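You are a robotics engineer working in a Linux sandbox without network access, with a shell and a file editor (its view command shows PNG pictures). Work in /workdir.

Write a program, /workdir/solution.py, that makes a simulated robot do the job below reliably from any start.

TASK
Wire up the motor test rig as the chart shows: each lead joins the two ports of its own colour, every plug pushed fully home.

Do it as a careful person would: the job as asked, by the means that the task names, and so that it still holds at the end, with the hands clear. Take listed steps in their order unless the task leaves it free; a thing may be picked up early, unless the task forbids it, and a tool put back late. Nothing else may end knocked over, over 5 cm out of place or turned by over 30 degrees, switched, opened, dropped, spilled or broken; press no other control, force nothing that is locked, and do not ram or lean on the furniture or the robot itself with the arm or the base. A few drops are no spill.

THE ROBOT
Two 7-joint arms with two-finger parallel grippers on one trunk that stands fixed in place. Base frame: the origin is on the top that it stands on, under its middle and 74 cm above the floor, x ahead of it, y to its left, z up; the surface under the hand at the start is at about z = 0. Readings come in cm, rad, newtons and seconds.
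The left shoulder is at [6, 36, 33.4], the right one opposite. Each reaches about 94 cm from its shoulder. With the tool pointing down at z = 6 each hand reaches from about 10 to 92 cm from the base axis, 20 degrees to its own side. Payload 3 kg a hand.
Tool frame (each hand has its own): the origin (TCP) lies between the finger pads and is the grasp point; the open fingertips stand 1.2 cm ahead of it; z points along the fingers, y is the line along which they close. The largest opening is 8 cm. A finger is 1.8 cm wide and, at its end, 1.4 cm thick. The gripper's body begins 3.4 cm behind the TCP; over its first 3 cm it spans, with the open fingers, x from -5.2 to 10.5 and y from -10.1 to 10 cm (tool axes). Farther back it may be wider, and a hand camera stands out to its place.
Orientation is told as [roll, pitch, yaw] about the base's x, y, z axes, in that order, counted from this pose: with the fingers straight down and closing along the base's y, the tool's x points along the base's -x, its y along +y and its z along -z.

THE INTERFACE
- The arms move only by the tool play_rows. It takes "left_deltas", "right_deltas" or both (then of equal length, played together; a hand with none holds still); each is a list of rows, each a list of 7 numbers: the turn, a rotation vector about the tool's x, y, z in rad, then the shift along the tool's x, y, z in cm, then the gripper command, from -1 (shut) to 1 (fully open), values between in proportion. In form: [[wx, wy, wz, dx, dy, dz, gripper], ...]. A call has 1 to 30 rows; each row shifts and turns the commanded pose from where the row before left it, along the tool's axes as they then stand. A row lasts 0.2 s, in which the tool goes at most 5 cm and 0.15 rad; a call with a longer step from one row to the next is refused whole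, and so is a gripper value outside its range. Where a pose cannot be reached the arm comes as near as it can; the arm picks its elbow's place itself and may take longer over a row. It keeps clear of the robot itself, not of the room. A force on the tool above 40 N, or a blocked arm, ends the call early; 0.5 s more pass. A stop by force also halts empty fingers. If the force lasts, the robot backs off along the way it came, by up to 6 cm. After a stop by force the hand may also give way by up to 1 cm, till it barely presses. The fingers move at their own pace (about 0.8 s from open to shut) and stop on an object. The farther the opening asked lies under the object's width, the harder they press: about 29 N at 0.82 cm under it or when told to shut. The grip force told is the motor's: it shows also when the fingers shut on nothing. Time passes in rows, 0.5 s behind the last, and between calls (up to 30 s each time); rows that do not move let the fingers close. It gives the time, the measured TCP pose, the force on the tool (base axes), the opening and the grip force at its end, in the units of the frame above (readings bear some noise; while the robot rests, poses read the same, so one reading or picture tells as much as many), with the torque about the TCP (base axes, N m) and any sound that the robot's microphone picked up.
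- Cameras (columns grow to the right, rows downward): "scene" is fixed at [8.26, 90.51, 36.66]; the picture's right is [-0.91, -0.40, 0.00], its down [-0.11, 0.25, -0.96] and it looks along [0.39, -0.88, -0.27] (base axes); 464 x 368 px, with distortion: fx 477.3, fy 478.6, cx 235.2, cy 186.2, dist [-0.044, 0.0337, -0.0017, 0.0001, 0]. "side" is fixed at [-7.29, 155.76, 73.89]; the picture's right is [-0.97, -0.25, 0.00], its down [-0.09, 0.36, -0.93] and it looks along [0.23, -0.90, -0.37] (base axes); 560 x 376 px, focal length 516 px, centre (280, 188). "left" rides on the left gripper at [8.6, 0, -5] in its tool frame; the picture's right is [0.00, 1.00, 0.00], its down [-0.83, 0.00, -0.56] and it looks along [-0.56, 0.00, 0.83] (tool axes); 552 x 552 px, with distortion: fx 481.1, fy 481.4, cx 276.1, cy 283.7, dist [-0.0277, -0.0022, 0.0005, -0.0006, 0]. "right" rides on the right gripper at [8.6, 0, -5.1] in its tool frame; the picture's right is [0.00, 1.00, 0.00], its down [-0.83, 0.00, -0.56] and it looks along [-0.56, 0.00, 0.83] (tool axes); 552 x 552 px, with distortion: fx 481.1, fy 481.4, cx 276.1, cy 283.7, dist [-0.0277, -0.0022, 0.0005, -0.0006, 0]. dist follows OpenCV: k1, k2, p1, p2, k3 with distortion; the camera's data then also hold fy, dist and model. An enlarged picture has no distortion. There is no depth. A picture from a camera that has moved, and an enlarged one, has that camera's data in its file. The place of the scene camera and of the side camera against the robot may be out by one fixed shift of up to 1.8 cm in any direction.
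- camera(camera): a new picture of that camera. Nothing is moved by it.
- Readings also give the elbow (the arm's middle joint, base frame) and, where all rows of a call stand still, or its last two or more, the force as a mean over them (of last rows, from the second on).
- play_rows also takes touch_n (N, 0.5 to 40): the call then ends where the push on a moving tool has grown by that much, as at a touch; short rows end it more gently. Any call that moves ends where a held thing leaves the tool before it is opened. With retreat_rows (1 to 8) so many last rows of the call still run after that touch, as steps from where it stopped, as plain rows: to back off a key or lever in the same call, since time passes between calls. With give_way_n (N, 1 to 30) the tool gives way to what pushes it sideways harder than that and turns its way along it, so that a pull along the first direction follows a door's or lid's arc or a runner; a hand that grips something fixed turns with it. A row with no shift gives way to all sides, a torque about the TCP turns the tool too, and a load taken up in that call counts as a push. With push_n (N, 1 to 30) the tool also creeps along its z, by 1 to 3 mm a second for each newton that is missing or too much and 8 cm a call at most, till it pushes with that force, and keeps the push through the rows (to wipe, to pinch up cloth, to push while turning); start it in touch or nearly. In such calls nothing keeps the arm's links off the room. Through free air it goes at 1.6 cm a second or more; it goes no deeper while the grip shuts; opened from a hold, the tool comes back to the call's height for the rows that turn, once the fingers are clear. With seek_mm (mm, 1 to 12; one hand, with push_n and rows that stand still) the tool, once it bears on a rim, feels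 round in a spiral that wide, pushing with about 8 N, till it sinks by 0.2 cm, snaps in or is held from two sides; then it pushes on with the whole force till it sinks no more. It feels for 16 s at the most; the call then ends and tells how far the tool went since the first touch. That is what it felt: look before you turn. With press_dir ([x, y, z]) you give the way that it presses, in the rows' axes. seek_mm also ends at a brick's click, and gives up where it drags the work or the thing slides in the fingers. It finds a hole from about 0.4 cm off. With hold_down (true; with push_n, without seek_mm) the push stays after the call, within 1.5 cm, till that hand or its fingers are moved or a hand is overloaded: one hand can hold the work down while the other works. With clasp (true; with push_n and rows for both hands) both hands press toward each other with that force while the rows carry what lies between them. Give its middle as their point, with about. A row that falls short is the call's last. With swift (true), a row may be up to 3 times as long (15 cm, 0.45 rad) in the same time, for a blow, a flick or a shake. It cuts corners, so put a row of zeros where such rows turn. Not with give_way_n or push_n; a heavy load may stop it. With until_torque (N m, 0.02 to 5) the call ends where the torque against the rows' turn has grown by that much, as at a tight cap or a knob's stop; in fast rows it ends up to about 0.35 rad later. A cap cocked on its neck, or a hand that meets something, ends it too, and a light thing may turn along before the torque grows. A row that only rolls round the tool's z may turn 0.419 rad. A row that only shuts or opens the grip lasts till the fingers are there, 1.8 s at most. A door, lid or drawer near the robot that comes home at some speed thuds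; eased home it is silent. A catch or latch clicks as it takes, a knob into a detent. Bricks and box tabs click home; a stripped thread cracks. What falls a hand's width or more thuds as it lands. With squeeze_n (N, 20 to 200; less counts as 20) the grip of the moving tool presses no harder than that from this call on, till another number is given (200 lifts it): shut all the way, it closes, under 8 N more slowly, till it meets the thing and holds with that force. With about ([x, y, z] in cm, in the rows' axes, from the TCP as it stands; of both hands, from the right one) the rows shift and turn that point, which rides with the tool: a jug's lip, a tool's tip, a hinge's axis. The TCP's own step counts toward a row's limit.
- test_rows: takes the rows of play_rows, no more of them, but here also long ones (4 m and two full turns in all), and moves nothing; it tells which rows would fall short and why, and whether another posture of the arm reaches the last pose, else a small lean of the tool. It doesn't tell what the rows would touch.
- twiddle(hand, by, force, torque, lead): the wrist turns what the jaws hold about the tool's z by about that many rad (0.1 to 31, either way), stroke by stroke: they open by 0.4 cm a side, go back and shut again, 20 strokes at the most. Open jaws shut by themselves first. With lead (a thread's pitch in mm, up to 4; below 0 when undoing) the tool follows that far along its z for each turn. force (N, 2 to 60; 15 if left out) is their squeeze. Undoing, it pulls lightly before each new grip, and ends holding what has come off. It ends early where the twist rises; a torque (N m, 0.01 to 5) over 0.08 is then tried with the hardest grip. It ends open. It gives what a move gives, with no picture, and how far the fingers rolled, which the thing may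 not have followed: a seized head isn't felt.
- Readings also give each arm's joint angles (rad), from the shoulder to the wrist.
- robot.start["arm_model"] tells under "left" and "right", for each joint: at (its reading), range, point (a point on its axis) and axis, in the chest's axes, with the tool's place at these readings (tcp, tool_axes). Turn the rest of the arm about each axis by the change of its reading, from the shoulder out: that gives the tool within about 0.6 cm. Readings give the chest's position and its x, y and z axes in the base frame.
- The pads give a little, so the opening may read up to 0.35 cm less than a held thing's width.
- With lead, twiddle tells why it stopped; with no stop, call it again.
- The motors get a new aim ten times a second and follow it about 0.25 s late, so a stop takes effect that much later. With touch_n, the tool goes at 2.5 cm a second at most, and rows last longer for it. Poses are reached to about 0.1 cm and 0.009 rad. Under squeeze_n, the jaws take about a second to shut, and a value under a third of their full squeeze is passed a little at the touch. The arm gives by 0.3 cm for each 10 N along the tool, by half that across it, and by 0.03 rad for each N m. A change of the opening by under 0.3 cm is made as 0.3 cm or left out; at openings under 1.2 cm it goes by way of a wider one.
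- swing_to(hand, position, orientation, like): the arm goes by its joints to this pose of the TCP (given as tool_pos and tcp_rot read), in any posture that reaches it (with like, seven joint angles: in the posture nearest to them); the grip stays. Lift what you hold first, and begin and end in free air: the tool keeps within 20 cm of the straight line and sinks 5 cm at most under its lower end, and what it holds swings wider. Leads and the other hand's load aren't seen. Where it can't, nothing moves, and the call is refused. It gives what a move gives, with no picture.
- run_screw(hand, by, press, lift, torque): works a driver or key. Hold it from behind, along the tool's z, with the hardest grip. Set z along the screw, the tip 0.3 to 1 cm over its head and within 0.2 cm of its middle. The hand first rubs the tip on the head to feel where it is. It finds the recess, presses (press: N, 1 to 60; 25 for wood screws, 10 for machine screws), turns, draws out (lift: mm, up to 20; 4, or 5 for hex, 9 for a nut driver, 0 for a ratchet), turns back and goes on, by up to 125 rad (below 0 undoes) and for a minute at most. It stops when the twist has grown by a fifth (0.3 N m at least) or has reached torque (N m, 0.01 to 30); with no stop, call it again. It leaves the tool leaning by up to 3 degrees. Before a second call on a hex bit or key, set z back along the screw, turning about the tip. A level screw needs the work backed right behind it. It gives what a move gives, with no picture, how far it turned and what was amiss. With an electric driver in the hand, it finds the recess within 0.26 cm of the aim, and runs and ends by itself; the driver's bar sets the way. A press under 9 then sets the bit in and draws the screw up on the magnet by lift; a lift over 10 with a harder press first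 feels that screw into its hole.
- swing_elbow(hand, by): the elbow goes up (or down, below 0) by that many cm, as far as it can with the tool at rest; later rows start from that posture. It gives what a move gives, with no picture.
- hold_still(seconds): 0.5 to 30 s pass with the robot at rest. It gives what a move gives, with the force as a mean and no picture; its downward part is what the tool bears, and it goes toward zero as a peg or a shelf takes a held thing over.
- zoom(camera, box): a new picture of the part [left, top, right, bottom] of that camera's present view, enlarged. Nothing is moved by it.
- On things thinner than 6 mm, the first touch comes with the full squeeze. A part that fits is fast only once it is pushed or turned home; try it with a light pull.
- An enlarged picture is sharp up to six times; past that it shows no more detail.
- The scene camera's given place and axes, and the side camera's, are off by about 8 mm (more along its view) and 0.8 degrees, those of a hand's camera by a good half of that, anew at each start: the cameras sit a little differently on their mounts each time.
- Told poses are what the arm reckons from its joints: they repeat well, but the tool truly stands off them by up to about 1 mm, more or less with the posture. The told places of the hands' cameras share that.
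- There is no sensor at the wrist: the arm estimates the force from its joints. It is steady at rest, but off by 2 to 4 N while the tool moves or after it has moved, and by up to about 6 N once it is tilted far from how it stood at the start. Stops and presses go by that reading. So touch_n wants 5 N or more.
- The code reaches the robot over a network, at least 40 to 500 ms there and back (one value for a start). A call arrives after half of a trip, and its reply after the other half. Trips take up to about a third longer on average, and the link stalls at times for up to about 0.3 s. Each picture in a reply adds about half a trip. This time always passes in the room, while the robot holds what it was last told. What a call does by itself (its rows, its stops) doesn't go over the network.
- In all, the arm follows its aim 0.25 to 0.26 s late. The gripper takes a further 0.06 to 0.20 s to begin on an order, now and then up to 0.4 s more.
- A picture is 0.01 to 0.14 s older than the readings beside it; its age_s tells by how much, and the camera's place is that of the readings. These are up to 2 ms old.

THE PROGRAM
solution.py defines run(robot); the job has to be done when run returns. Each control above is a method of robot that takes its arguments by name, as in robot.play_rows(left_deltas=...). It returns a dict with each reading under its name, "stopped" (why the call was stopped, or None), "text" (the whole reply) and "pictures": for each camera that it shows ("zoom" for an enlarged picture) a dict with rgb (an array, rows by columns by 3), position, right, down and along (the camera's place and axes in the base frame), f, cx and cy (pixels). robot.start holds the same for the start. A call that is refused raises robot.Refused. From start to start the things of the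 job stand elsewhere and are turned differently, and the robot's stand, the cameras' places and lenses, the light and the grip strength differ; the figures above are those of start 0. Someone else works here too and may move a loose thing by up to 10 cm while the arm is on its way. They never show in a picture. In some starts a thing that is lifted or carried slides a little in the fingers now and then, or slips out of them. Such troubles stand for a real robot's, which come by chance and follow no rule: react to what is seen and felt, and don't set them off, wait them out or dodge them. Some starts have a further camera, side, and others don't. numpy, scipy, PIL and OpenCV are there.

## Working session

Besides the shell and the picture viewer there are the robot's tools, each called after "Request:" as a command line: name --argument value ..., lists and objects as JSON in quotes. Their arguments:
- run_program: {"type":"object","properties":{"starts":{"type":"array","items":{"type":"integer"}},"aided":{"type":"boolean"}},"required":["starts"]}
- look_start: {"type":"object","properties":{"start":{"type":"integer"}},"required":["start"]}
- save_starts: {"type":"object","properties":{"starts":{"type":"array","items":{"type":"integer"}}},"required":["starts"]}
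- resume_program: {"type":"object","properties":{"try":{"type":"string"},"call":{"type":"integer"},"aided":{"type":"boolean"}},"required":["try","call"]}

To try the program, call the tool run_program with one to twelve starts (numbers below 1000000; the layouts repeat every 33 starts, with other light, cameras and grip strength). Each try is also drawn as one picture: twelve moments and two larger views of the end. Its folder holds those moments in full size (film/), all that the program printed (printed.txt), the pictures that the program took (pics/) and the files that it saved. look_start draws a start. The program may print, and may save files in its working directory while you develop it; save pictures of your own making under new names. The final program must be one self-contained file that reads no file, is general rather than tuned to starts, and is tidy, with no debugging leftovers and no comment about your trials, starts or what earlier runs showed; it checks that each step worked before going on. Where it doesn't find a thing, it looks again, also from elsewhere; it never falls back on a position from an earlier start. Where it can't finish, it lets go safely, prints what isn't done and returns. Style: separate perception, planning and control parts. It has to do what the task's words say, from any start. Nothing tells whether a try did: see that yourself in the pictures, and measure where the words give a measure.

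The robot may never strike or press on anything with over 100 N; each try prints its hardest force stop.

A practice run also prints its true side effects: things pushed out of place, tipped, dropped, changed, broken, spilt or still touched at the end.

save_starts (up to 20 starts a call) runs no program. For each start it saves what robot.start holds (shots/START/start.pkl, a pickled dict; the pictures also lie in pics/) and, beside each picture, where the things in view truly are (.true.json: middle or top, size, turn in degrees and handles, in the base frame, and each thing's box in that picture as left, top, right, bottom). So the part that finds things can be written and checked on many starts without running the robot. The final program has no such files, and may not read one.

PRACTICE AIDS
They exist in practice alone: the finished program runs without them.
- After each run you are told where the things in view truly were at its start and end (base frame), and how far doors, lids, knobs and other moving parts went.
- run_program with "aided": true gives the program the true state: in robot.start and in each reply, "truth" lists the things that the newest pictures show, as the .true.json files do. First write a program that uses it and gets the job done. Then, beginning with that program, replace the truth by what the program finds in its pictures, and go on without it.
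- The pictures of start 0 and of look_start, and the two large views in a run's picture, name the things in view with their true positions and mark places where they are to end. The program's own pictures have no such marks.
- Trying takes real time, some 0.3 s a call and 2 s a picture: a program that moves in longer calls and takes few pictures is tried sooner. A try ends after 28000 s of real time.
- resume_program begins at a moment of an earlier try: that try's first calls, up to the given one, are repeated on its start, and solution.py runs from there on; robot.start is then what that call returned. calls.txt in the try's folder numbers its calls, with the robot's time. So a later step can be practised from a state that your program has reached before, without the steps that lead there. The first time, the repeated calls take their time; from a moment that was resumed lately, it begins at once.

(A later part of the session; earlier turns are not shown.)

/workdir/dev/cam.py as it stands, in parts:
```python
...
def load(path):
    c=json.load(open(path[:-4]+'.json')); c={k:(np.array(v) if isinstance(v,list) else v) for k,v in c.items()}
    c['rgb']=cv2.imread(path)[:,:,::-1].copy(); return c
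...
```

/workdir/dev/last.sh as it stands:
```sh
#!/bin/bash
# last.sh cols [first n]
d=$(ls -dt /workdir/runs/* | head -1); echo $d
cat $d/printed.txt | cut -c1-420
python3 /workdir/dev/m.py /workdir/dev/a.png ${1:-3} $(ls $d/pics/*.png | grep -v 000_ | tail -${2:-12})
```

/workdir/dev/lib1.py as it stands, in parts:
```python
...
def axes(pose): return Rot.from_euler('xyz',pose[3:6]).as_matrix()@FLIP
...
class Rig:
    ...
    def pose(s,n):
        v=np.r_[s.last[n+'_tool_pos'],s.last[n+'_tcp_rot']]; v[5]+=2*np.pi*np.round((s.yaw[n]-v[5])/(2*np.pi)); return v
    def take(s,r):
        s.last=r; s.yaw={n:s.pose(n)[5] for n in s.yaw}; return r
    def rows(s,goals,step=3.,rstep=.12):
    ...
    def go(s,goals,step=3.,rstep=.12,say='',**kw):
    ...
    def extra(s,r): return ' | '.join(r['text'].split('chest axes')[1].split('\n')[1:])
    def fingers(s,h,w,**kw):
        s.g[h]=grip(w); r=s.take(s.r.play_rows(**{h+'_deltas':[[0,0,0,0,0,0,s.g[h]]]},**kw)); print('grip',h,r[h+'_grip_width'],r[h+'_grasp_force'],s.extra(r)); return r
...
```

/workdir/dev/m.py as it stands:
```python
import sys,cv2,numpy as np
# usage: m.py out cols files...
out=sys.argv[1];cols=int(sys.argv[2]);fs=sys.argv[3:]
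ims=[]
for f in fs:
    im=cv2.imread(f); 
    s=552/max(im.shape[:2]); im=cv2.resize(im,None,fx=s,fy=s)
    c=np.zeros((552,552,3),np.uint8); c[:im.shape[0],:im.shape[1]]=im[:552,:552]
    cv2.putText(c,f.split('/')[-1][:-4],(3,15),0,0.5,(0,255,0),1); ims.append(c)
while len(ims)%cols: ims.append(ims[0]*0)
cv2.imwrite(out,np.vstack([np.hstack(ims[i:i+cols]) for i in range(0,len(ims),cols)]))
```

```bash
cd /workdir; cat > dev/kin.py <<'EOF'
import numpy as np,pickle
from scipy.spatial.transform import Rotation as Rot
class Arm:
    def __init__(k,s,n):
        m=s['arm_model'][n]; c=np.array(s['chest position']); C=np.array(s['chest axes']).T
        k.at=np.array(m['at']);k.pt=np.array(m['point'])@C.T+c;k.ax=np.array(m['axis'])@C.T;k.ax/=np.linalg.norm(k.ax,axis=1)[:,None];k.tcp=C@m['tcp']+c;k.R=C@np.array(m['tool_axes']).T;k.rng=np.array(m['range'])
        k.K=np.array([np.cross(np.eye(3),a) for a in k.ax]); k.K2=k.K@k.K
    def fk(k,q):
        d=(q-k.at)[...,None,None]; Ri=np.eye(3)+np.sin(d)*k.K+(1-np.cos(d))*k.K2
        R=np.broadcast_to(np.eye(3),(len(q),3,3));t=np.zeros((len(q),3));P=[];A=[]
        for i in range(7):
            p=R@k.pt[i]+t;P.append(p);A.append(R@k.ax[i]);R=R@Ri[:,i];t=p-R@k.pt[i]
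        return R@k.tcp+t,R@k.R,np.stack(P,1),np.stack(A,1)
    def solve(k,q,p,R,n=30,lam=1e-3):
        for it in range(n):
            pp,RR,P,A=k.fk(q)
            J=np.concatenate([np.cross(A,pp[:,None]-P)/100,A],2).transpose(0,2,1)
            e=np.concatenate([(p-pp)/100,Rot.from_matrix(R@RR.transpose(0,2,1)).as_rotvec()],1)
            dq=(J.transpose(0,2,1)@np.linalg.solve(J@J.transpose(0,2,1)+lam*np.eye(6),e[...,None]))[...,0]
            q=q+dq/np.maximum(1,np.abs(dq).max(1,keepdims=True)/.5)
        return q,np.linalg.norm(e,axis=1)
    def margin(k,q): return np.minimum(q-k.rng[:,0],k.rng[:,1]-q)
EOF
cat > dev/t2.py <<'EOF'
exec(open('dev/lib1.py').read()); exec(open('dev/kin.py').read())
s=pickle.load(open('shots/0/start.pkl','rb'))
k=Arm(s,'right'); rg=np.random.default_rng(0)
for tgt in ((40,-6,5.7),(37,7,5.7),(29,13,6),(27,3,5)):
  for phi in (35,):
    print(tgt,phi)
    for yaw in range(-90,121,15):
        b=P(*tgt,yaw,-phi)
        q0=rg.uniform([-1,-.5,-1.5,1.8,-2.8,0,-3.6],[2.5,1.5,1.5,2.8,2.8,2,2],(400,7))
        q,e=k.solve(q0,b[:3],axes(b)); q=q[e<1e-3]; mid=k.rng.mean(1); q=(q-mid+np.pi)%(2*np.pi)-np.pi+mid
        el=k.fk(q)[2][:,3]; m=k.margin(q).min(1); ok=(el[:,2]>45)&(el[:,1]>-46)&(el[:,1]<-14)
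        i=np.argmax(np.where(ok,m,-9)); print('  ',yaw,q[i],'%.2f'%m[i],el[i])
EOF
python3 dev/t2.py
```

```text
(40, -6, 5.7) 35
   -90 [-0.26  1.09  1.2   2.1  -1.23  1.64 -3.05] 0.59 [ 36.41 -36.1   45.4 ]
   -75 [-0.27  1.08  1.22  2.18 -1.37  1.63 -3.22] 0.43 [ 36.2  -36.38  45.92]
   -60 [-0.31  1.08  1.25  2.27 -1.52  1.62 -3.38] 0.27 [ 36.11 -37.48  46.06]
   -45 [-0.28  0.89  1.17  2.36 -1.57  1.4  -3.54] 0.10 [ 33.63 -36.15  50.87]
   -30 [-0.1   0.58  0.93  2.44 -1.57  1.02 -3.68] -0.03 [ 27.93 -31.61  57.25]
   -15 [ 0.96  0.34 -0.18  2.49 -1.57  0.47 -3.73] -0.08 [ 17.57 -22.02  60.58]
   0 [ 1.67  0.58 -0.92  2.39 -2.07  0.04 -3.28] 0.37 [ 10.31 -14.03  57.2 ]
   15 [ 1.3   0.42 -0.55  2.4  -2.49  0.18 -3.24] 0.38 [ 15.29 -18.68  59.51]
   30 [-0.63  0.82  1.11  2.57 -2.38  0.71  1.91] 0.17 [ 31.11 -45.14  52.23]
   45 [-0.65  0.83  1.06  2.52 -2.48  0.5   1.72] 0.36 [ 31.15 -45.95  51.76]
   60 [ 1.62  0.47 -0.79  2.52  2.34  0.5  -2.34] 0.52 [ 10.85 -16.25  58.98]
   75 [ 0.07  0.43  0.63  2.42  2.24  0.17 -2.93] 0.62 [ 24.83 -29.79  59.39]
   90 [-0.31  0.6   1.    2.46  1.66  0.03 -2.71] 0.58 [ 28.74 -35.94  56.88]
   105 [ 1.22  0.4  -0.58  2.47  1.57  0.76 -2.56] 0.56 [ 16.69 -20.    59.82]
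   120 [ 1.55  0.62 -0.96  2.41  1.5   1.09 -2.66] 0.63 [ 13.15 -14.01  56.49]
(37, 7, 5.7) 35
   -90 [ 0.21  1.03  0.99  1.76 -1.    1.59 -3.07] 0.58 [ 33.32 -22.95  45.73]
   -75 [ 0.17  1.07  1.08  1.83 -1.19  1.63 -3.21] 0.44 [ 34.05 -23.87  45.01]
   -60 [ 0.13  1.07  1.12  1.93 -1.34  1.61 -3.36] 0.28 [ 34.34 -24.82  45.26]
   -45 [ 0.07  1.08  1.16  2.03 -1.51  1.58 -3.52] 0.13 [ 34.9  -26.38  45.28]
   -30 [ 0.07  0.95  1.09  2.13 -1.58  1.4  -3.68] -0.03 [ 33.4  -26.67  48.6 ]
   -15 [ 0.22  0.7   0.86  2.22 -1.57  1.05 -3.82] -0.17 [ 28.46 -24.58  54.23]
   0 [-0.17  1.1   1.22  2.31 -1.98  1.34  2.24] -0.16 [ 36.42 -33.42  45.1 ]
   15 [-0.23  1.04  1.18  2.36 -2.09  1.14  2.06] 0.01 [ 35.9  -35.12  46.59]
   30 [ 1.41  0.55 -0.49  2.15 -2.4   0.07 -3.37] 0.28 [ 13.54 -14.22  56.57]
   45 [-0.32  1.    1.1   2.36 -2.28  0.73  1.68] 0.40 [ 35.5  -38.01  47.35]
   60 [-0.36  1.03  1.06  2.32 -2.29  0.54  1.4 ] 0.57 [ 35.92 -39.46  46.12]
   75 [ 1.51  0.52 -0.49  2.28  2.17  0.4  -2.26] 0.69 [ 11.23 -14.29  57.26]
   90 [ 0.62  0.49  0.36  2.25  1.87  0.21 -2.49] 0.79 [ 21.96 -21.11  57.73]
   105 [ 0.96  0.45 -0.05  2.28  1.57  0.49 -2.38] 0.76 [ 18.48 -18.81  58.24]
   120 [ 1.46  0.57 -0.62  2.24  1.5   0.86 -2.44] 0.80 [ 13.27 -14.04  56.48]
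(29, 13, 6) 35
   -90 [ 0.43  1.05  0.96  1.68 -0.9   1.6  -2.98] 0.67 [ 30.27 -17.54  45.18]
   -75 [ 0.41  1.06  1.01  1.74 -1.06  1.62 -3.13] 0.52 [ 30.43 -17.72  45.14]
   -60 [ 0.37  1.07  1.07  1.82 -1.22  1.62 -3.28] 0.37 [ 30.97 -18.44  45.09]
   -45 [ 0.33  1.07  1.11  1.92 -1.38  1.6  -3.43] 0.22 [ 31.51 -19.48  45.44]
   -30 [ 0.26  1.09  1.16  2.02 -1.55  1.57 -3.59] 0.06 [ 32.62 -21.16  45.22]
   -15 [ 0.29  0.9   1.04  2.13 -1.57  1.32 -3.74] -0.09 [ 30.06 -21.24  49.89]
   0 [ 1.54  0.5  -0.34  2.24 -1.11  0.47  2.28] -0.20 [  9.47 -14.12  57.42]
   15 [ 0.04  1.04  1.18  2.29 -1.98  1.24  2.19] -0.11 [ 34.54 -27.29  46.76]
   30 [-0.03  1.01  1.16  2.33 -2.1   1.06  2.01] 0.07 [ 34.79 -29.27  47.36]
   45 [-0.14  1.09  1.17  2.35 -2.23  0.94  1.75] 0.32 [ 36.34 -32.49  45.07]
   60 [-0.17  1.08  1.13  2.33 -2.27  0.72  1.53] 0.55 [ 36.45 -33.7   45.08]
   75 [-0.13  1.01  1.03  2.27 -2.25  0.45  1.31] 0.61 [ 35.74 -32.73  46.59]
   90 [ 1.44  0.48 -0.26  2.24  2.07  0.34 -2.32] 0.79 [ 10.9  -14.67  57.66]
   105 [ 0.77  0.5   0.38  2.24  1.68  0.23 -2.39] 0.79 [ 19.45 -18.55  57.54]
   120 [ 1.52  0.51 -0.45  2.24  1.58  0.69 -2.35] 0.79 [ 10.7  -14.19  57.28]
(27, 3, 5) 35
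   -90 [ 0.16  0.93  1.04  2.08 -0.95  1.46 -2.89] 0.76 [ 32.39 -24.47  48.88]
   -75 [ 0.09  1.07  1.17  2.11 -1.18  1.6  -2.99] 0.66 [ 34.45 -25.72  45.8 ]
   -60 [ 0.09  1.06  1.19  2.18 -1.31  1.6  -3.14] 0.50 [ 34.32 -25.85  46.2 ]
   -45 [ 0.04  1.09  1.23  2.27 -1.48  1.63 -3.3 ] 0.35 [ 34.99 -26.96  45.51]
   -30 [-0.56 -1.07  2.05  2.43  0.75  0.6   1.42] 0.60 [-15.2  -14.13  45.18]
   -15 [-0.57 -1.    2.11  2.52  0.79  0.35  1.18] 0.52 [-14.41 -14.46  47.04]
   0 [-0.6  -0.98  2.2   2.54  1.14  0.16  0.67] 0.50 [-14.14 -14.24  47.1 ]
   15 [ 2.56  1.03 -0.93  2.47  1.83  0.16 -0.17] 0.30 [-15.12 -14.17  45.39]
   30 [-0.59 -1.01  2.16  2.45  2.3   0.24 -0.9 ] 0.56 [-14.34 -14.    46.39]
   45 [-0.57 -1.01  2.09  2.51  2.46  0.43 -1.3 ] 0.41 [-14.53 -14.47  46.88]
   60 [-0.47  1.08  1.14  2.6  -2.46  0.76  1.55] 0.41 [ 35.78 -42.59  45.16]
   75 [ 2.3   0.68 -1.02  2.57  2.41  0.64 -2.1 ] 0.45 [ -4.28 -14.    55.25]
   90 [ 0.99  0.34  0.1   2.48  2.31  0.33 -2.76] 0.55 [ 15.36 -20.27  60.48]
   105 [ 0.11  0.58  0.91  2.42  2.05  0.05 -3.03] 0.62 [ 26.69 -27.04  57.07]
   120 [ 0.83  0.34  0.18  2.5   1.57  0.48 -2.6 ] 0.53 [ 17.22 -21.49  60.45]
```

```bash
cd /workdir; cat dev/lib1.py dev/kin.py > dev/lib2.py; cat >> dev/lib2.py <<'EOF'
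class Rig2(Rig):
    def __init__(s,robot):
        super().__init__(robot); s.k={h:Arm(robot.start,h) for h in ('left','right')}
    def best(s,h,b):
        k=s.k[h]; rg=np.random.default_rng(0)
        q0=rg.uniform([-1,-.5,-1.5,1.8,-2.8,0,-3.6],[2.5,1.5,1.5,2.8,2.8,2,2],(300,7))
        q,e=k.solve(q0,b[:3],axes(b)); q=q[e<1e-3]; mid=k.rng.mean(1); q=(q-mid+np.pi)%(2*np.pi)-np.pi+mid
        el=k.fk(q)[2][:,3]; m=k.margin(q).min(1); ay=abs(el[:,1]); ok=(el[:,2]>45)&(ay<46)&(ay>20)&(abs(q[:,2])<1.6)
        sc=np.minimum(m,.5)-.1*abs(q[:,2])-9*~ok
        i=np.argmax(sc); print('best',h,q[i],'%.2f'%m[i],el[i]); return q[i]
    def swing(s,h,b):
        q=s.best(h,b); s.yaw[h]=b[5]; e=Rot.from_matrix(axes(b)@FLIP).as_euler('xyz')
        r=s.take(s.r.swing_to(hand=h,position=list(b[:3]),orientation=list(e),like=list(q)))
        print('swing',h,r['t'],s.pose(h)[:3],s.pose(h)[3:]/D,np.array(r[h+'_joint angles']),s.extra(r)); return r
    def test(s,goals,step=1):
        out,path,n=s.rows(goals,step); r=s.r.test_rows(**out); print('TEST',n,r['text'][:400]); return r
    def plugs(s,cam,name):
        r=s.r.camera(camera=cam); T=[t for t in r['truth'] if name in t['name']]
        for t in T: print('   ',t['name'],t['centre'],t.get('tilt'),t.get('corners',''))
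        return T
EOF
cat dev/lib2.py > solution.py; cat >> solution.py <<'EOF'
def run(robot):
    s=Rig2(robot)
    s.fingers('right',1.5); s.fingers('left',1.5)
    s.swing('right',P(36,-8,25,90,-35))
    s.swing('left',P(36,12,25,-90,-35))
    s.test({'left':P(36,-8,25,-90,-35)},step=1)
    s.go({'left':P(36,-2,25,-90,-35)},step=1)
    for y in (-3,-4,-4.5,-5): s.go({'left':P(36,y,25,-90,-35)},step=.5,touch_n=8)
    s.go({'left':P(36,12,25,-90,-35)})
    s.swing('right',P(36,-8,25,90,0))
    s.swing('left',P(36,12,25,-90,0))
    s.test({'left':P(36,-8,25,-90,0)},step=1)
    s.go({'left':P(36,-8,25,-90,0)},step=1,touch_n=8)
    robot.camera(camera='side')
    s.go({'left':P(36,20,25,-90,0)})
    s.swing('left',P(36,15,12,-180,35))
    s.test({'left':P(36,-10,12,-180,35)},step=1)
    s.go({'left':P(36,-10,12,-180,35)},step=1,touch_n=8)
    robot.camera(camera='side')
    robot.camera(camera='scene')
EOF
```

```text
(no output)
```

Request:
run_program --starts '[0]' --aided true

```text
start 0: the program ran to its end; ended at 41 s after 22 calls; force stops 0; side effects: none; picture: runs/015_start0/film.png
truly, at the start (base frame, cm): red lead middle [49.9, 33.1, 0.3]; red plug middle [45.2, 26.7, 0.6], turned 162.0 degrees; red plug middle [49.3, 25.2, 0.6], turned 162.0 degrees; black lead middle [37.0, 29.1, 0.3]; black plug middle [32.7, 22.3, 0.6], turned 165.0 degrees; black plug middle [37.0, 21.1, 0.6], turned 166.0 degrees; blue lead middle [42.1, -22.8, 0.3]; yellow lead middle [35.1, -25.2, 0.3]; yellow plug middle [30.8, -18.5, 0.6], turned -162.0 degrees; yellow plug middle [35.0, -17.2, 0.6], turned -162.0 degrees; orange lead middle [27.0, -19.9, 0.3]; orange plug middle [20.6, -15.2, 0.6], turned -140.0 degrees; orange plug middle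 [24.0, -12.4, 0.6], turned -140.0 degrees; white lead middle [23.7, 34.5, 0.3]; white plug middle [21.5, 27.1, 0.6], turned -129.0 degrees; white plug middle [25.9, 27.1, 0.6], turned -163.0 degrees
truly, at the end (base frame, cm): red lead middle [49.9, 33.1, 0.3]; red plug middle [45.2, 26.7, 0.6], turned 162.0 degrees; red plug middle [49.3, 25.2, 0.6], turned 162.0 degrees; black lead middle [37.0, 29.1, 0.3]; black plug middle [32.7, 22.3, 0.6], turned 165.0 degrees; black plug middle [37.0, 21.1, 0.6], turned 166.0 degrees; blue lead middle [42.1, -22.8, 0.3]; blue plug middle [39.4, -15.3, 0.6], turned -174.0 degrees; blue plug middle [43.7, -15.0, 0.6], turned -174.0 degrees; yellow lead middle [35.1, -25.2, 0.3]; yellow plug middle [30.8, -18.5, 0.6], turned -162.0 degrees; yellow plug middle [35.0, -17.2, 0.6], turned -162.0 degrees; orange lead middle [27.0, -19.9, 0.3]; orange plug middle [20.6, -15.2, 0.6], turned -140.0 degrees; orange plug middle [24.0, -12.4, 0.6], turned -140.0 degrees; white lead middle [23.7, 34.5, 0.3]
-1.76] 
TEST 20 every row is in reach
 left t=13.0 [36.03 -2.01 25.11] [  0.17 -35.12 -90.07] F=[0.6, 2.5, 1.1] w=1.52 q=[ 0.74 -0.18  0.15  2.6   1.11  0.44 -1.64]  
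 left t=13.9 [36.04 -2.94 24.94] [ -0.4  -35.29 -89.78] F=[1.8, 2.4, 1.6] w=1.52 q=[ 0.74 -0.15  0.16  2.58  1.12  0.44 -1.63]  
 left t=15.1 [35.92 -4.07 25.04] [  0.23 -35.12 -90.13] F=[0.8, 1.7, -0.1] w=1.52 q=[ 0.75 -0.13  0.18  2.56  1.11  0.42 -1.61]  
 left t=15.9 [36.04 -4.49 24.97] [ -0.11 -34.72 -89.9 ] F=[0.9, 2.6, 0.2] w=1.52 q=[ 0.75 -0.12  0.18  2.55  1.09  0.42 -1.59]  
 left t=16.9 [35.97 -4.86 25.07] [  0.   -35.18 -90.01] F=[0.4, 5.1, 0.7] w=1.52 q=[ 0.76 -0.12  0.18  2.54  1.11  0.41 -1.6 ]  
 left t=18.6 [35.96 11.96 24.97] [  0.   -35.12 -89.9 ] F=[0.4, 0.1, 0.5] w=1.52 q=[ 0.58 -0.47 -0.01  2.86  0.96  0.62 -1.77]  
best right [ 0.74 -0.3   0.02  2.62  0.01  0.81 -0.82] 0.41 [  4.92 -36.83  66.05]
swing right 20.9 [35.97 -8.02 24.99] [ 0.17 -0.11 90.01] [ 0.73 -0.3   0.02  2.62  0.01  0.82 -0.83] 
best left [ 0.68 -0.38 -0.    2.7  -0.    0.82 -0.9 ] 0.34 [ 2.79 38.57 65.82]
swing left 23.0 [35.99 12.01 24.96] [  0.    -0.11 -90.01] [ 0.67 -0.38  0.    2.7   0.01  0.82 -0.9 ] 
TEST 21 left hand would fall short: row 12, 13, 14, 15, 16, 17, 18, 19, 20, 21 (row 12: the arm would meet the other arm; short by 0.9 cm and 0.0 rad; no clear posture reaches the last pose from here)
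 left t=28.0 [36.03  2.13 24.91] [  0.    -0.29 -90.01] F=[0.7, 1.4, 0.8] w=1.52 q=[ 0.73 -0.17  0.11  2.5   0.03  0.81 -0.75] SHORT [ 0.03 10.13 -0.09  0.   -0.01 -0.  ] stopped in row 12 (left hand): the force on the tool changed by as much as was asked (hand on the other arm); the commanded pose now lies on the row's line, as far along as the tool got
 left t=30.0 [35.9  20.09 25.05] [ -0.17  -0.11 -90.07] F=[1.1, -1.8, 0.3] w=1.52 q=[ 0.57 -0.55 -0.09  2.83 -0.05  0.86 -1.04]  
best left [ 0.57 -0.06  0.01  2.81 -1.98  0.35 -0.65] 0.23 [11.37 32.44 65.43]
swing left 33.5 [36.04 14.98 11.96] [   0.     35.01 -179.91] [ 0.56 -0.05  0.03  2.81 -1.97  0.35 -0.65] 
TEST 25 left hand would fall short: row 18, 19, 20, 21, 22, 23, 24, 25 (row 18: the arm would meet the other arm; short by 0.8 cm and 0.0 rad; no clear posture reaches the last pose from here; it does with the tool turned by [0.0, -0.524, 0.0] rad about the base axes)
 left t=41.1 [35.99 -2.28 12.01] [   0.     34.89 -179.79] F=[-0.2, 3.1, 0.6] w=1.52 q=[ 0.73  0.2   0.22  2.48 -1.45  0.53 -0.88] SHORT [-0.01  7.72  0.01  0.   -0.    0.  ]
```

```bash
cd /workdir; bash dev/last.sh 3 6 >/dev/null; d=$(ls -dt /workdir/runs/* | head -1); head -30 $d/printed.txt | cut -c1-500
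```

```text
grip right 1.47 0.1 
grip left 1.52 0.0 
best right [ 0.66 -0.39  0.02  2.8   1.02  0.56 -1.73] 0.24 [  2.41 -38.53  65.78]
swing right 6.5 [36.01 -7.97 25.  ] [  0.   -34.78  89.9 ] [ 0.65 -0.39  0.03  2.8   1.02  0.56 -1.73] 
best left [ 0.56 -0.47  0.    2.86  0.96  0.63 -1.77] 0.18 [ 0.11 39.72 65.33]
swing left 9.5 [36.04 11.99 25.01] [  0.11 -34.72 -90.13] [ 0.58 -0.47 -0.01  2.86  0.95  0.62 -1.76] 
TEST 20 every row is in reach
 left t=13.0 [36.03 -2.01 25.11] [  0.17 -35.12 -90.07] F=[0.6, 2.5, 1.1] w=1.52 q=[ 0.74 -0.18  0.15  2.6   1.11  0.44 -1.64]  
 left t=13.9 [36.04 -2.94 24.94] [ -0.4  -35.29 -89.78] F=[1.8, 2.4, 1.6] w=1.52 q=[ 0.74 -0.15  0.16  2.58  1.12  0.44 -1.63]  
 left t=15.1 [35.92 -4.07 25.04] [  0.23 -35.12 -90.13] F=[0.8, 1.7, -0.1] w=1.52 q=[ 0.75 -0.13  0.18  2.56  1.11  0.42 -1.61]  
 left t=15.9 [36.04 -4.49 24.97] [ -0.11 -34.72 -89.9 ] F=[0.9, 2.6, 0.2] w=1.52 q=[ 0.75 -0.12  0.18  2.55  1.09  0.42 -1.59]  
 left t=16.9 [35.97 -4.86 25.07] [  0.   -35.18 -90.01] F=[0.4, 5.1, 0.7] w=1.52 q=[ 0.76 -0.12  0.18  2.54  1.11  0.41 -1.6 ]  
 left t=18.6 [35.96 11.96 24.97] [  0.   -35.12 -89.9 ] F=[0.4, 0.1, 0.5] w=1.52 q=[ 0.58 -0.47 -0.01  2.86  0.96  0.62 -1.77]  
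best right [ 0.74 -0.3   0.02  2.62  0.01  0.81 -0.82] 0.41 [  4.92 -36.83  66.05]
swing right 20.9 [35.97 -8.02 24.99] [ 0.17 -0.11 90.01] [ 0.73 -0.3   0.02  2.62  0.01  0.82 -0.83] 
best left [ 0.68 -0.38 -0.    2.7  -0.    0.82 -0.9 ] 0.34 [ 2.79 38.57 65.82]
swing left 23.0 [35.99 12.01 24.96] [  0.    -0.11 -90.01] [ 0.67 -0.38  0.    2.7   0.01  0.82 -0.9 ] 
TEST 21 left hand would fall short: row 12, 13, 14, 15, 16, 17, 18, 19, 20, 21 (row 12: the arm would meet the other arm; short by 0.9 cm and 0.0 rad; no clear posture reaches the last pose from here)
 left t=28.0 [36.03  2.13 24.91] [  0.    -0.29 -90.01] F=[0.7, 1.4, 0.8] w=1.52 q=[ 0.73 -0.17  0.11  2.5   0.03  0.81 -0.75] SHORT [ 0.03 10.13 -0.09  0.   -0.01 -0.  ] stopped in row 12 (left hand): the force on the tool changed by as much as was asked (hand on the other arm); the commanded pose now lies on the row's line, as far along as the tool got
 left t=30.0 [35.9  20.09 25.05] [ -0.17  -0.11 -90.07] F=[1.1, -1.8, 0.3] w=1.52 q=[ 0.57 -0.55 -0.09  2.83 -0.05  0.86 -1.04]  
best left [ 0.57 -0.06  0.01  2.81 -1.98  0.35 -0.65] 0.23 [11.37 32.44 65.43]
swing left 33.5 [36.04 14.98 11.96] [   0.     35.01 -179.91] [ 0.56 -0.05  0.03  2.81 -1.97  0.35 -0.65] 
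TEST 25 left hand would fall short: row 18, 19, 20, 21, 22, 23, 24, 25 (row 18: the arm would meet the other arm; short by 0.8 cm and 0.0 rad; no clear posture reaches the last pose from here; it does with the tool turned by [0.0, -0.524, 0.0] rad about the base axes)
 left t=41.1 [35.99 -2.28 12.01] [   0.     34.89 -179.79] F=[-0.2, 3.1, 0.6] w=1.52 q=[ 0.73  0.2   0.22  2.48 -1.45  0.53 -0.88] SHORT [-0.01  7.72  0.01  0.   -0.    0.  ] 
```

View /workdir/dev/a.png

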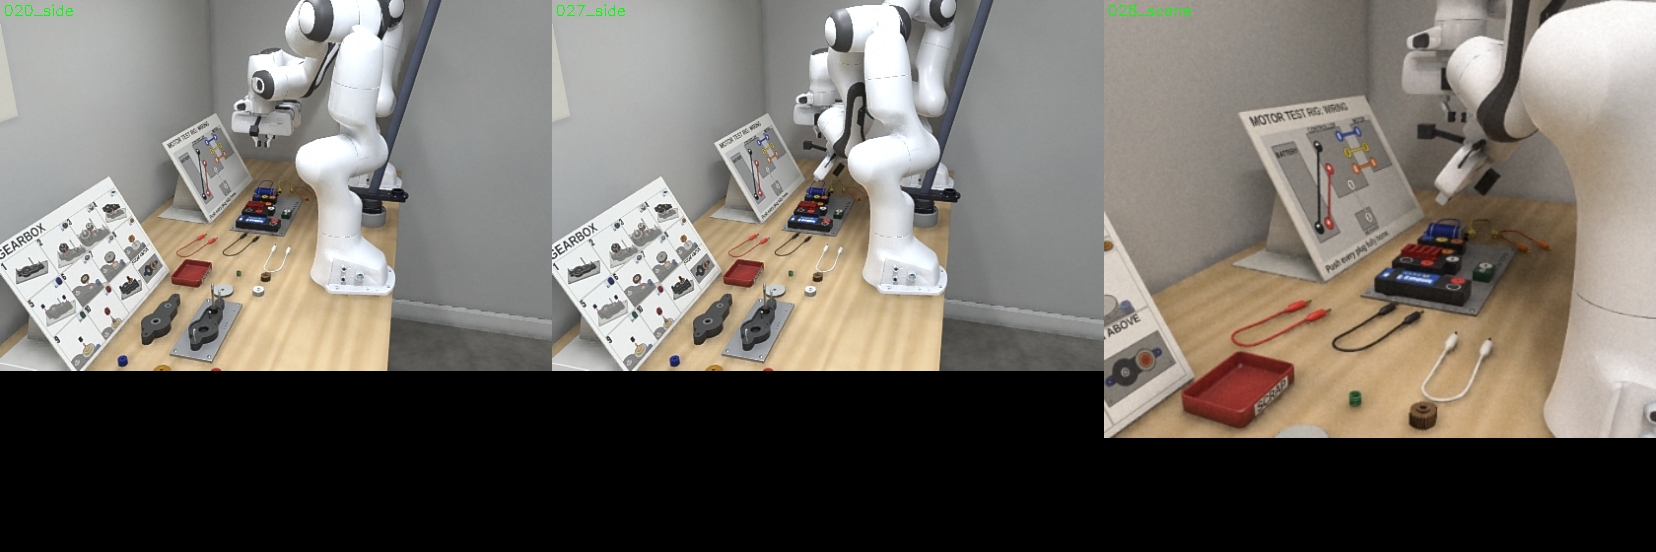

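```bash
cd /workdir; cat >> dev/lib2.py <<'EOF'
    def mv(s,h,b,step=2,**kw):
        out,path,n=s.rows({h:b},step)
        for i in range(0,n,30):
            s.yaw[h]=path[h][min(i+30,n)][5]
            r=s.take(s.r.play_rows(**{k:v[i:i+30] for k,v in out.items()},**kw))
            if r['stopped']: return r
        if np.linalg.norm((s.pose(h)-b)[:3])>1.5: raise RuntimeError(('short',s.pose(h),b,r[h+'_joint angles']))
        return r
    def tiltpick(s,h,c,yaw,th,back):
        a=np.array([-np.cos(yaw*D),-np.sin(yaw*D),0]); g=np.array(c)-back*a
        s.swing(h,P(g[0],g[1],14,yaw,th))
        s.mv(h,P(g[0],g[1],2.5,yaw,th))
        s.go({h:P(g[0],g[1],.5,yaw,th)},step=.3,touch_n=7)
        p=s.pose(h); p[2]+=.12; s.mv(h,p)
        s.fingers(h,0)
        s.mv(h,P(g[0],g[1],24,yaw,th))
EOF
cat dev/lib2.py > solution.py; cat >> solution.py <<'EOF'
def run(robot):
    s=Rig2(robot); h='left'
    s.fingers(h,3); s.swing('right',P(40,-35,35,0,0))
    s.tiltpick(h,(32.7,22.3,0),75,48,.6)
    s.swing(h,P(29,17,20,-90,-42))
    s.mv(h,P(29,16.6,9,-90,-42))
    s.take(robot.hold_still(seconds=1))
    T=s.plugs(h,'black plug'); off=np.array([0,-1.02])
    def at(dx,dy,z): return P(29.02+dx-off[0],15.59+dy-off[1],z+.33,-90,-42)
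    for dx,dy in [(0,.3),(0,.2),(0,-.3),(0,-.2),(.3,0),(.2,0),(-.3,0),(-.2,0),(0,.1),(0,-.1),(.1,0),(-.1,0)]:
        s.mv(h,at(dx,dy,6.0))
        r=s.mv(h,at(dx,dy,4.9),step=.15,touch_n=7); print((dx,dy),s.pose(h)[:3]-at(0,0,0)[:3],r[h+'_ft_force'],r['stopped'] is not None)
        p=s.pose(h);p[2]=6.4;s.mv(h,p)
    s.mv(h,at(0,0,5.9))
    for z in np.arange(5.5,3.5,-.15):
        r=s.mv(h,at(0,0,z)); print('push %.2f'%z,s.pose(h)[:3]-at(0,0,0)[:3],r[h+'_ft_force'],r[h+'_moment'],s.extra(r))
        if r['stopped'] or r[h+'_ft_force'][2]>30: break
    s.plugs(h,'black plug')
    p=s.pose(h)
    for i in range(8):
        p[2]+=.15; r=s.mv(h,p); print('pull %.2f'%p[2],s.pose(h)[:3]-at(0,0,0)[:3],r[h+'_ft_force'],s.extra(r))
    s.plugs(h,'black plug')
EOF
```

```text
(no output)
```

Request:
run_program --starts '[0]' --aided true

```text
start 0: the program crashed; ended at 14 s after 9 calls; force stops 1, the hardest at 40 N; side effects: black lead a is still touched; picture: runs/016_start0/film.png
truly, at the start (base frame, cm): red lead middle [49.9, 33.1, 0.3]; red plug middle [45.2, 26.7, 0.6], turned 162.0 degrees; red plug middle [49.3, 25.2, 0.6], turned 162.0 degrees; black lead middle [37.0, 29.1, 0.3]; black plug middle [32.7, 22.3, 0.6], turned 165.0 degrees; black plug middle [37.0, 21.1, 0.6], turned 166.0 degrees; blue lead middle [42.1, -22.8, 0.3]; yellow lead middle [35.1, -25.2, 0.3]; yellow plug middle [30.8, -18.5, 0.6], turned -162.0 degrees; yellow plug middle [35.0, -17.2, 0.6], turned -162.0 degrees; orange lead middle [27.0, -19.9, 0.3]; orange plug middle [20.6, -15.2, 0.6], turned -140.0 degrees; orange plug middle [24.0, -12.4, 0.6], turned -140.0 degrees; white lead middle [23.7, 34.5, 0.3]; white plug middle [21.5, 27.1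, 0.6], turned -129.0 degrees; white plug middle [25.9, 27.1, 0.6], turned -163.0 degrees
truly, at the end (base frame, cm): red lead middle [49.9, 33.1, 0.3]; red plug middle [45.2, 26.7, 0.6], turned 162.0 degrees; red plug middle [49.3, 25.2, 0.6], turned 162.0 degrees; black lead middle [34.6, 28.5, 14.6]; black plug middle [32.8, 22.3, 22.9], turned -114.0 degrees; black plug middle [36.7, 25.7, 2.5], turned -157.0 degrees; blue lead middle [42.1, -22.8, 0.3]; blue plug middle [39.4, -15.3, 0.6], turned -174.0 degrees; blue plug middle [43.7, -15.0, 0.6], turned -174.0 degrees; yellow lead middle [35.1, -25.2, 0.3]; yellow plug middle [30.8, -18.5, 0.6], turned -162.0 degrees; yellow plug middle [35.0, -17.2, 0.6], turned -162.0 degrees; orange lead middle [27.0, -19.9, 0.3]; orange plug middle [20.6, -15.2, 0.6], turned -140.0 degrees; orange plug middle [24.0, -12.4, 0.6], turned -140.0 degrees; white lead middle [23.7, 34.5, 0.3]
grip left 3.04 0.1 
best right [ 0.04 -0.68 -0.01  2.65 -0.01  1.17  0.03] 0.39 [ -7.32 -36.6   63.22]
swing right 3.1 [ 40.01 -35.05  35.02] [-0.17  0.    0.11] [ 0.04 -0.68 -0.01  2.65 -0.01  1.17  0.04] 
best left [ 0.07 -0.16  0.02  2.9   1.1   0.97  0.48] 0.14 [ 9.23 35.64 65.91]
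swing left 5.4 [32.81 22.93 13.99] [ 0.   48.01 75.  ] [ 0.02 -0.16  0.07  2.9   1.1   0.98  0.47] 
 left t=8.8 [32.81 22.87  1.54] [-0.11 48.13 74.83] F=[1.0, 0.8, 1.9] w=3.04 q=[0.09 0.37 0.04 2.73 1.39 0.83 0.06] SHORT [-0.05 -0.01  1.04 -0.    0.   -0.  ] stops so far: 1, the hardest at 40 N | stopped in row 5 (left hand): the force on the tool passed its limit at 40 N (the readings are from after the stop); the commanded pose is now the measured one
grip left 1.01 28.6 stops so far: 1, the hardest at 40 N
best left [ 0.5  -0.65 -0.    3.13  1.24  0.67 -2.09] -0.09 [-4.98 42.1  63.56]
Traceback (most recent call last):
  File "solution.py", line 124, in run
    s.swing(h,P(29,17,20,-90,-42))
    ~~~~~~~^^^^^^^^^^^^^^^^^^^^^^^
  File "solution.py", line 96, in swing
    r=s.take(s.r.swing_to(hand=h,position=list(b[:3]),orientation=list(e),like=list(q)))
             ~~~~~~~~~~~~^^^^^^^^^^^^^^^^^^^^^^^^^^^^^^^^^^^^^^^^^^^^^^^^^^^^^^^^^^^^^^
Refused: it found no way there; nothing moved
```

```bash
cd /workdir; bash dev/last.sh 3 6 | cut -c1-250
```

```text
/workdir/runs/016_start0
grip left 3.04 0.1 
best right [ 0.04 -0.68 -0.01  2.65 -0.01  1.17  0.03] 0.39 [ -7.32 -36.6   63.22]
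swing right 3.1 [ 40.01 -35.05  35.02] [-0.17  0.    0.11] [ 0.04 -0.68 -0.01  2.65 -0.01  1.17  0.04] 
best left [ 0.07 -0.16  0.02  2.9   1.1   0.97  0.48] 0.14 [ 9.23 35.64 65.91]
swing left 5.4 [32.81 22.93 13.99] [ 0.   48.01 75.  ] [ 0.02 -0.16  0.07  2.9   1.1   0.98  0.47] 
 left t=8.8 [32.81 22.87  1.54] [-0.11 48.13 74.83] F=[1.0, 0.8, 1.9] w=3.04 q=[0.09 0.37 0.04 2.73 1.39 0.83 0.06] SHORT [-0.05 -0.01  1.04 -0.    0.   -0.  ] stops so far: 1, the hardest at 40 N | stopped in row 5 (left hand): the force on the tool
grip left 1.01 28.6 stops so far: 1, the hardest at 40 N
best left [ 0.5  -0.65 -0.    3.13  1.24  0.67 -2.09] -0.09 [-4.98 42.1  63.56]
Traceback (most recent call last):
  File "solution.py", line 124, in run
    s.swing(h,P(29,17,20,-90,-42))
    ~~~~~~~^^^^^^^^^^^^^^^^^^^^^^^
  File "solution.py", line 96, in swing
    r=s.take(s.r.swing_to(hand=h,position=list(b[:3]),orientation=list(e),like=list(q)))
             ~~~~~~~~~~~~^^^^^^^^^^^^^^^^^^^^^^^^^^^^^^^^^^^^^^^^^^^^^^^^^^^^^^^^^^^^^^
Refused: it found no way there; nothing movedTraceback (most recent call last):
  File "/workdir/dev/m.py", line 11, in <module>
    cv2.imwrite(out,np.vstack([np.hstack(ims[i:i+cols]) for i in range(0,len(ims),cols)]))
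                    ~~~~~~~~~^^^^^^^^^^^^^^^^^^^^^^^^^^^^^^^^^^^^^^^^^^^^^^^^^^^^^^^^^^^^
    return _nx.concatenate(arrs, 0, dtype=dtype, casting=casting)
           ~~~~~~~~~~~~~~~^^^^^^^^^^^^^^^^^^^^^^^^^^^^^^^^^^^^^^^
ValueError: need at least one array to concatenate
```

```bash
cd /workdir; sed -i 's/s.go({h:P(g\[0\],g\[1\],.5,yaw,th)},step=.3,touch_n=7)/s.mv(h,P(g[0],g[1],1.9,yaw,th)); s.go({h:P(g[0],g[1],.9,yaw,th)},step=.07,touch_n=7)/' dev/lib2.py
cat dev/lib2.py > solution.py; cat >> solution.py <<'EOF'
def run(robot):
    s=Rig2(robot); h='left'; s.g[h]=-1; yaw=97
    s.swing(h,P(29,15,22,yaw,-42))
    s.mv(h,P(29,14.6,9,yaw,-42))
    s.take(robot.hold_still(seconds=1))
    T=s.plugs(h,'black plug'); off=1.02*np.array([np.cos(yaw*D),np.sin(yaw*D)]); print(s.pose(h))
    def at(dx,dy,z): return P(29.02+dx-off[0],15.59+dy-off[1],z+.33,yaw,-42)
    for dx,dy in [(0,.3),(0,.2),(0,-.3),(0,-.2),(.3,0),(.2,0),(-.3,0),(-.2,0),(0,.1),(0,-.1),(.1,0),(-.1,0)]:
        s.mv(h,at(dx,dy,5.9))
        r=s.mv(h,at(dx,dy,5.0),step=.07,touch_n=7); print((dx,dy),s.pose(h)[:3]-at(0,0,0)[:3],r[h+'_ft_force'],r['stopped'] is not None)
        p=s.pose(h);p[2]=6.4;s.mv(h,p)
    s.mv(h,at(0,0,5.9))
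    for z in np.arange(5.5,3.5,-.15):
        r=s.mv(h,at(0,0,z)); print('push %.2f'%z,s.pose(h)[:3]-at(0,0,0)[:3],r[h+'_ft_force'],r[h+'_moment'],s.extra(r))
        if r['stopped'] or r[h+'_ft_force'][2]>30: break
    s.plugs(h,'black plug')
    p=s.pose(h)
    for i in range(8):
        p[2]+=.15; r=s.mv(h,p); print('pull %.2f'%p[2],s.pose(h)[:3]-at(0,0,0)[:3],r[h+'_ft_force'],s.extra(r))
    s.plugs(h,'black plug')
EOF
```

```text
(no output)
```

Request:
resume_program --try "016_start0" --call 8 --aided true

```text
start 0: the program crashed; ended at 14 s after 1 calls; force stops 1, the hardest at 40 N; side effects: black lead a is still touched; picture: runs/017_start0/film.png
truly, at the start (base frame, cm): red lead middle [49.9, 33.1, 0.3]; red plug middle [45.2, 26.7, 0.6], turned 162.0 degrees; red plug middle [49.3, 25.2, 0.6], turned 162.0 degrees; black lead middle [37.0, 29.1, 0.3]; black plug middle [32.7, 22.3, 0.6], turned 165.0 degrees; black plug middle [37.0, 21.1, 0.6], turned 166.0 degrees; blue lead middle [42.1, -22.8, 0.3]; yellow lead middle [35.1, -25.2, 0.3]; yellow plug middle [30.8, -18.5, 0.6], turned -162.0 degrees; yellow plug middle [35.0, -17.2, 0.6], turned -162.0 degrees; orange lead middle [27.0, -19.9, 0.3]; orange plug middle [20.6, -15.2, 0.6], turned -140.0 degrees; orange plug middle [24.0, -12.4, 0.6], turned -140.0 degrees; white lead middle [23.7, 34.5, 0.3]; white plug middle [21.5, 27.1, 0.6], turned -129.0 degrees; white plug middle [25.9, 27.1, 0.6], turned -163.0 degrees
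truly, at the end (base frame, cm): red lead middle [49.9, 33.1, 0.3]; red plug middle [45.2, 26.7, 0.6], turned 162.0 degrees; red plug middle [49.3, 25.2, 0.6], turned 162.0 degrees; black lead middle [34.6, 28.5, 14.5]; black plug middle [32.8, 22.3, 22.9], turned -115.0 degrees; black plug middle [36.7, 25.7, 2.5], turned -157.0 degrees; blue lead middle [42.1, -22.8, 0.3]; blue plug middle [39.4, -15.3, 0.6], turned -174.0 degrees; blue plug middle [43.7, -15.0, 0.6], turned -174.0 degrees; yellow lead middle [35.1, -25.2, 0.3]; yellow plug middle [30.8, -18.5, 0.6], turned -162.0 degrees; yellow plug middle [35.0, -17.2, 0.6], turned -162.0 degrees; orange lead middle [27.0, -19.9, 0.3]; orange plug middle [20.6, -15.2, 0.6], turned -140.0 degrees; orange plug middle [24.0, -12.4, 0.6], turned -140.0 degrees; white lead middle [23.7, 34.5, 0.3]
best left [ 2.3  -0.53 -1.32  2.5  -0.66  1.64 -3.13] 0.52 [21.41 41.34 61.72]
Traceback (most recent call last):
  File "solution.py", line 122, in run
    s.swing(h,P(29,15,22,yaw,-42))
    ~~~~~~~^^^^^^^^^^^^^^^^^^^^^^^
  File "solution.py", line 96, in swing
    r=s.take(s.r.swing_to(hand=h,position=list(b[:3]),orientation=list(e),like=list(q)))
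             ~~~~~~~~~~~~^^^^^^^^^^^^^^^^^^^^^^^^^^^^^^^^^^^^^^^^^^^^^^^^^^^^^^^^^^^^^^
Refused: it found no way there; nothing moved
```

```bash
cd /workdir; bash dev/last.sh 3 6 | cut -c1-250
```

```text
/workdir/runs/017_start0
best left [ 2.3  -0.53 -1.32  2.5  -0.66  1.64 -3.13] 0.52 [21.41 41.34 61.72]
Traceback (most recent call last):
  File "solution.py", line 122, in run
    s.swing(h,P(29,15,22,yaw,-42))
    ~~~~~~~^^^^^^^^^^^^^^^^^^^^^^^
  File "solution.py", line 96, in swing
    r=s.take(s.r.swing_to(hand=h,position=list(b[:3]),orientation=list(e),like=list(q)))
             ~~~~~~~~~~~~^^^^^^^^^^^^^^^^^^^^^^^^^^^^^^^^^^^^^^^^^^^^^^^^^^^^^^^^^^^^^^
Refused: it found no way there; nothing movedls: cannot access '/workdir/runs/017_start0/pics/*.png': No such file or directory
Traceback (most recent call last):
  File "/workdir/dev/m.py", line 11, in <module>
    cv2.imwrite(out,np.vstack([np.hstack(ims[i:i+cols]) for i in range(0,len(ims),cols)]))
                    ~~~~~~~~~^^^^^^^^^^^^^^^^^^^^^^^^^^^^^^^^^^^^^^^^^^^^^^^^^^^^^^^^^^^^
ValueError: need at least one array to concatenate
```

```bash
cd /workdir; python3 - <<'EOF'
s=open('solution.py').read()
s=s.replace("h='left'; s.g[h]=-1; yaw=97\n    s.swing(h,P(29,15,22,yaw,-42))","h='right'; s.g[h]=-1; yaw=97\n    s.mv('left',P(40,50,40,-30)); s.mv(h,P(36,-14,26,-40,0)); s.mv(h,P(34,0,26,97,0)); s.mv(h,P(29,15,22,yaw,-42))").replace('black plug','yellow plug')
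open('solution.py','w').write(s)
EOF
cat > dev/last.sh <<'EOF'
#!/bin/bash
d=$(ls -dt /workdir/runs/* | head -1); echo $d
cat $d/printed.txt | cut -c1-420
f=$(ls $d/pics/*.png 2>/dev/null| grep -v 000_ | tail -${2:-12})
[ -n "$f" ] && python3 /workdir/dev/m.py /workdir/dev/a.png ${1:-3} $f
EOF
```

```text
(no output)
```

Request:
resume_program --try "010_start0" --call 10 --aided true

```text
start 0: the program ran to its end; ended at 98 s after 66 calls; force stops 0; side effects: yellow lead b is still touched; picture: runs/018_start0/film.png
truly, at the start (base frame, cm): red lead middle [49.9, 33.1, 0.3]; red plug middle [45.2, 26.7, 0.6], turned 162.0 degrees; red plug middle [49.3, 25.2, 0.6], turned 162.0 degrees; black lead middle [37.0, 29.1, 0.3]; black plug middle [32.7, 22.3, 0.6], turned 165.0 degrees; black plug middle [37.0, 21.1, 0.6], turned 166.0 degrees; blue lead middle [42.1, -22.8, 0.3]; yellow lead middle [35.1, -25.2, 0.3]; yellow plug middle [30.8, -18.5, 0.6], turned -162.0 degrees; yellow plug middle [35.0, -17.2, 0.6], turned -162.0 degrees; orange lead middle [27.0, -19.9, 0.3]; orange plug middle [20.6, -15.2, 0.6], turned -140.0 degrees; orange plug middle [24.0, -12.4, 0.6], turned -140.0 degrees; white lead middle [23.7, 34.5, 0.3]; white plug middle [21.5, 27.1, 0.6], turned -129.0 degrees; white plug middle [25.9, 27.1, 0.6], turned -163.0 degrees
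truly, at the end (base frame, cm): red lead middle [49.9, 33.1, 0.3]; red plug middle [45.2, 26.7, 0.6], turned 162.0 degrees; red plug middle [49.3, 25.2, 0.6], turned 162.0 degrees; black lead middle [37.0, 29.1, 0.3]; black plug middle [32.7, 22.3, 0.6], turned 166.0 degrees; black plug middle [37.0, 21.1, 0.6], turned 166.0 degrees; yellow lead middle [30.6, 21.5, 10.1]; yellow plug middle [33.2, 21.5, 2.2], turned -27.0 degrees; yellow plug middle [29.2, 15.5, 5.1], turned -84.0 degrees; orange plug middle [20.6, -15.2, 0.6], turned -140.0 degrees; white lead middle [23.7, 34.5, 0.3]; white plug middle [21.5, 27.1, 0.6], turned -129.0 degrees; white plug middle [25.9, 27.1, 0.6], turned -163.0 degrees; slipper spring middle [31.5, 43.0, 0.7], turned -90.0 degrees; stripped gear middle [24.0, 43.0, 0.9], turned -90.0 degrees; wiring chart middle [58.9, -5.8, 13.3], turned -93.0 degrees
    yellow plug [32.8, 21.5, 2.2] 18 
    yellow plug [29.0, 15.5, 8.4] 1 
[29.1  14.57  9.04 -0.   -0.73  1.69]
(0, 0.3) [0.02 0.27 5.64] [0.4, -1.0, -0.2] True
(0, 0.2) [0.03 0.23 5.63] [1.1, -1.0, -1.6] True
(0, -0.3) [ 0.02 -0.28  5.65] [1.3, -0.3, -0.7] True
(0, -0.2) [ 0.06 -0.17  5.6 ] [1.4, -0.5, -0.7] True
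(0.3, 0) [ 0.21 -0.02  5.51] [0.0, -0.3, -0.4] True
(0.2, 0) [0.16 0.01 5.24] [-0.9, -0.5, 3.8] False
(-0.3, 0) [-0.27 -0.02  5.66] [-0.1, 0.5, -0.4] True
(-0.2, 0) [-0.16  0.02  5.64] [-0.6, 0.8, -0.7] True
(0, 0.1) [0.07 0.12 5.53] [0.6, -0.1, -2.1] True
(0, -0.1) [ 0.08 -0.05  5.51] [0.8, 1.7, -0.7] True
(0.1, 0) [0.12 0.05 5.23] [-0.2, 0.3, 3.2] False
(-0.1, 0) [-0.03 -0.02  5.57] [0.7, 1.0, -1.0] True
push 5.50 [0.03 0.   5.53] [0.9, -1.1, 0.2] [0.15, -0.17, 0.19] 
push 5.35 [ 0.02 -0.01  5.53] [2.0, 0.3, 2.8] [0.18, -0.18, 0.19] 
push 5.20 [0.05 0.02 5.27] [4.4, 2.2, 3.8] [0.22, -0.32, 0.16] 
push 5.05 [0.11 0.02 4.99] [5.4, 2.2, 0.9] [0.34, -0.28, -0.01] 
push 4.90 [0.08 0.02 4.94] [7.4, 1.2, 2.0] [0.34, -0.3, -0.01] 
push 4.75 [0.06 0.01 4.88] [8.5, 0.7, 7.4] [0.06, -0.26, -0.11] 
push 4.60 [0.05 0.   4.79] [10.3, 2.3, 9.7] [0.07, -0.27, -0.21] 
push 4.45 [0.02 0.01 4.72] [9.5, 1.1, 15.9] [-0.06, -0.19, -0.32] 
push 4.30 [ 0.03 -0.02  4.22] [8.9, 2.1, 12.9] [0.34, -0.19, -0.05] heard: snap
push 4.15 [ 0.03 -0.03  4.22] [8.5, 0.1, 17.4] [-0.2, -0.25, -0.87] 
push 4.00 [ 0.02 -0.03  4.22] [6.7, 0.2, 22.9] [-0.58, -0.14, -1.49] 
push 3.85 [ 0.01 -0.04  4.2 ] [6.4, -0.3, 32.2] [-0.84, -0.23, -1.96] 
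    yellow plug [33.1, 21.5, 2.2] 24 
    yellow plug [29.1, 15.5, 4.0] 2 
pull 4.68 [ 0.01 -0.04  4.2 ] [4.9, -0.7, 27.5] 
pull 4.83 [ 0.01 -0.04  4.2 ] [6.3, 1.0, 19.7] 
pull 4.98 [-0.   -0.05  4.2 ] [8.7, -0.1, 7.7] 
pull 5.13 [-0.02 -0.04  4.23] [10.1, 3.5, -6.8] 
pull 5.28 [-0.07 -0.08  4.3 ] [10.5, 3.9, -22.1] 
pull 5.43 [-0.46  0.    5.78] [1.0, 0.4, -2.8] heard: pop
pull 5.58 [ 0.1  -0.01  5.38] [2.1, 1.3, 1.0] 
pull 5.73 [ 0.09 -0.02  5.35] [3.2, 1.8, -0.6] 
    yellow plug [33.2, 21.5, 2.2] 25 
    yellow plug [29.2, 15.5, 5.1] 0
```

```bash
cd /workdir; cat dev/lib2.py > solution.py; cat >> solution.py <<'EOF'
def run(robot):
    s=Rig2(robot); h='right'
    s.mv('left',P(45,62,45,0)); s.fingers(h,3)
    s.mv(h,P(34,5,26,90,0)); s.mv(h,P(26,24,18,90,40))
    yaw=90; th=52; g=np.array([25.9,27.1+.6])
    s.mv(h,P(g[0],g[1],2.5,yaw,th)); s.mv(h,P(g[0],g[1],1.9,yaw,th)); s.go({h:P(g[0],g[1],.9,yaw,th)},step=.07,touch_n=7)
    p=s.pose(h); p[2]+=.12; s.mv(h,p)
    robot.zoom(camera=h,box=[196,352,356,512])
    s.fingers(h,0)
    robot.zoom(camera=h,box=[196,352,356,512])
    s.mv(h,P(g[0],g[1],24,yaw,th))
    s.mv(h,P(27.2,2.3,20,90,-38))
    s.mv(h,P(27.2,2.3,7,90,-38)); s.take(robot.hold_still(seconds=1))
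    s.plugs(h,'white plug'); print(s.pose(h))
    robot.zoom(camera=h,box=[186,250,366,430])
    robot.zoom(camera='scene',box=[310,215,370,275])
EOF
```

```text
(no output)
```

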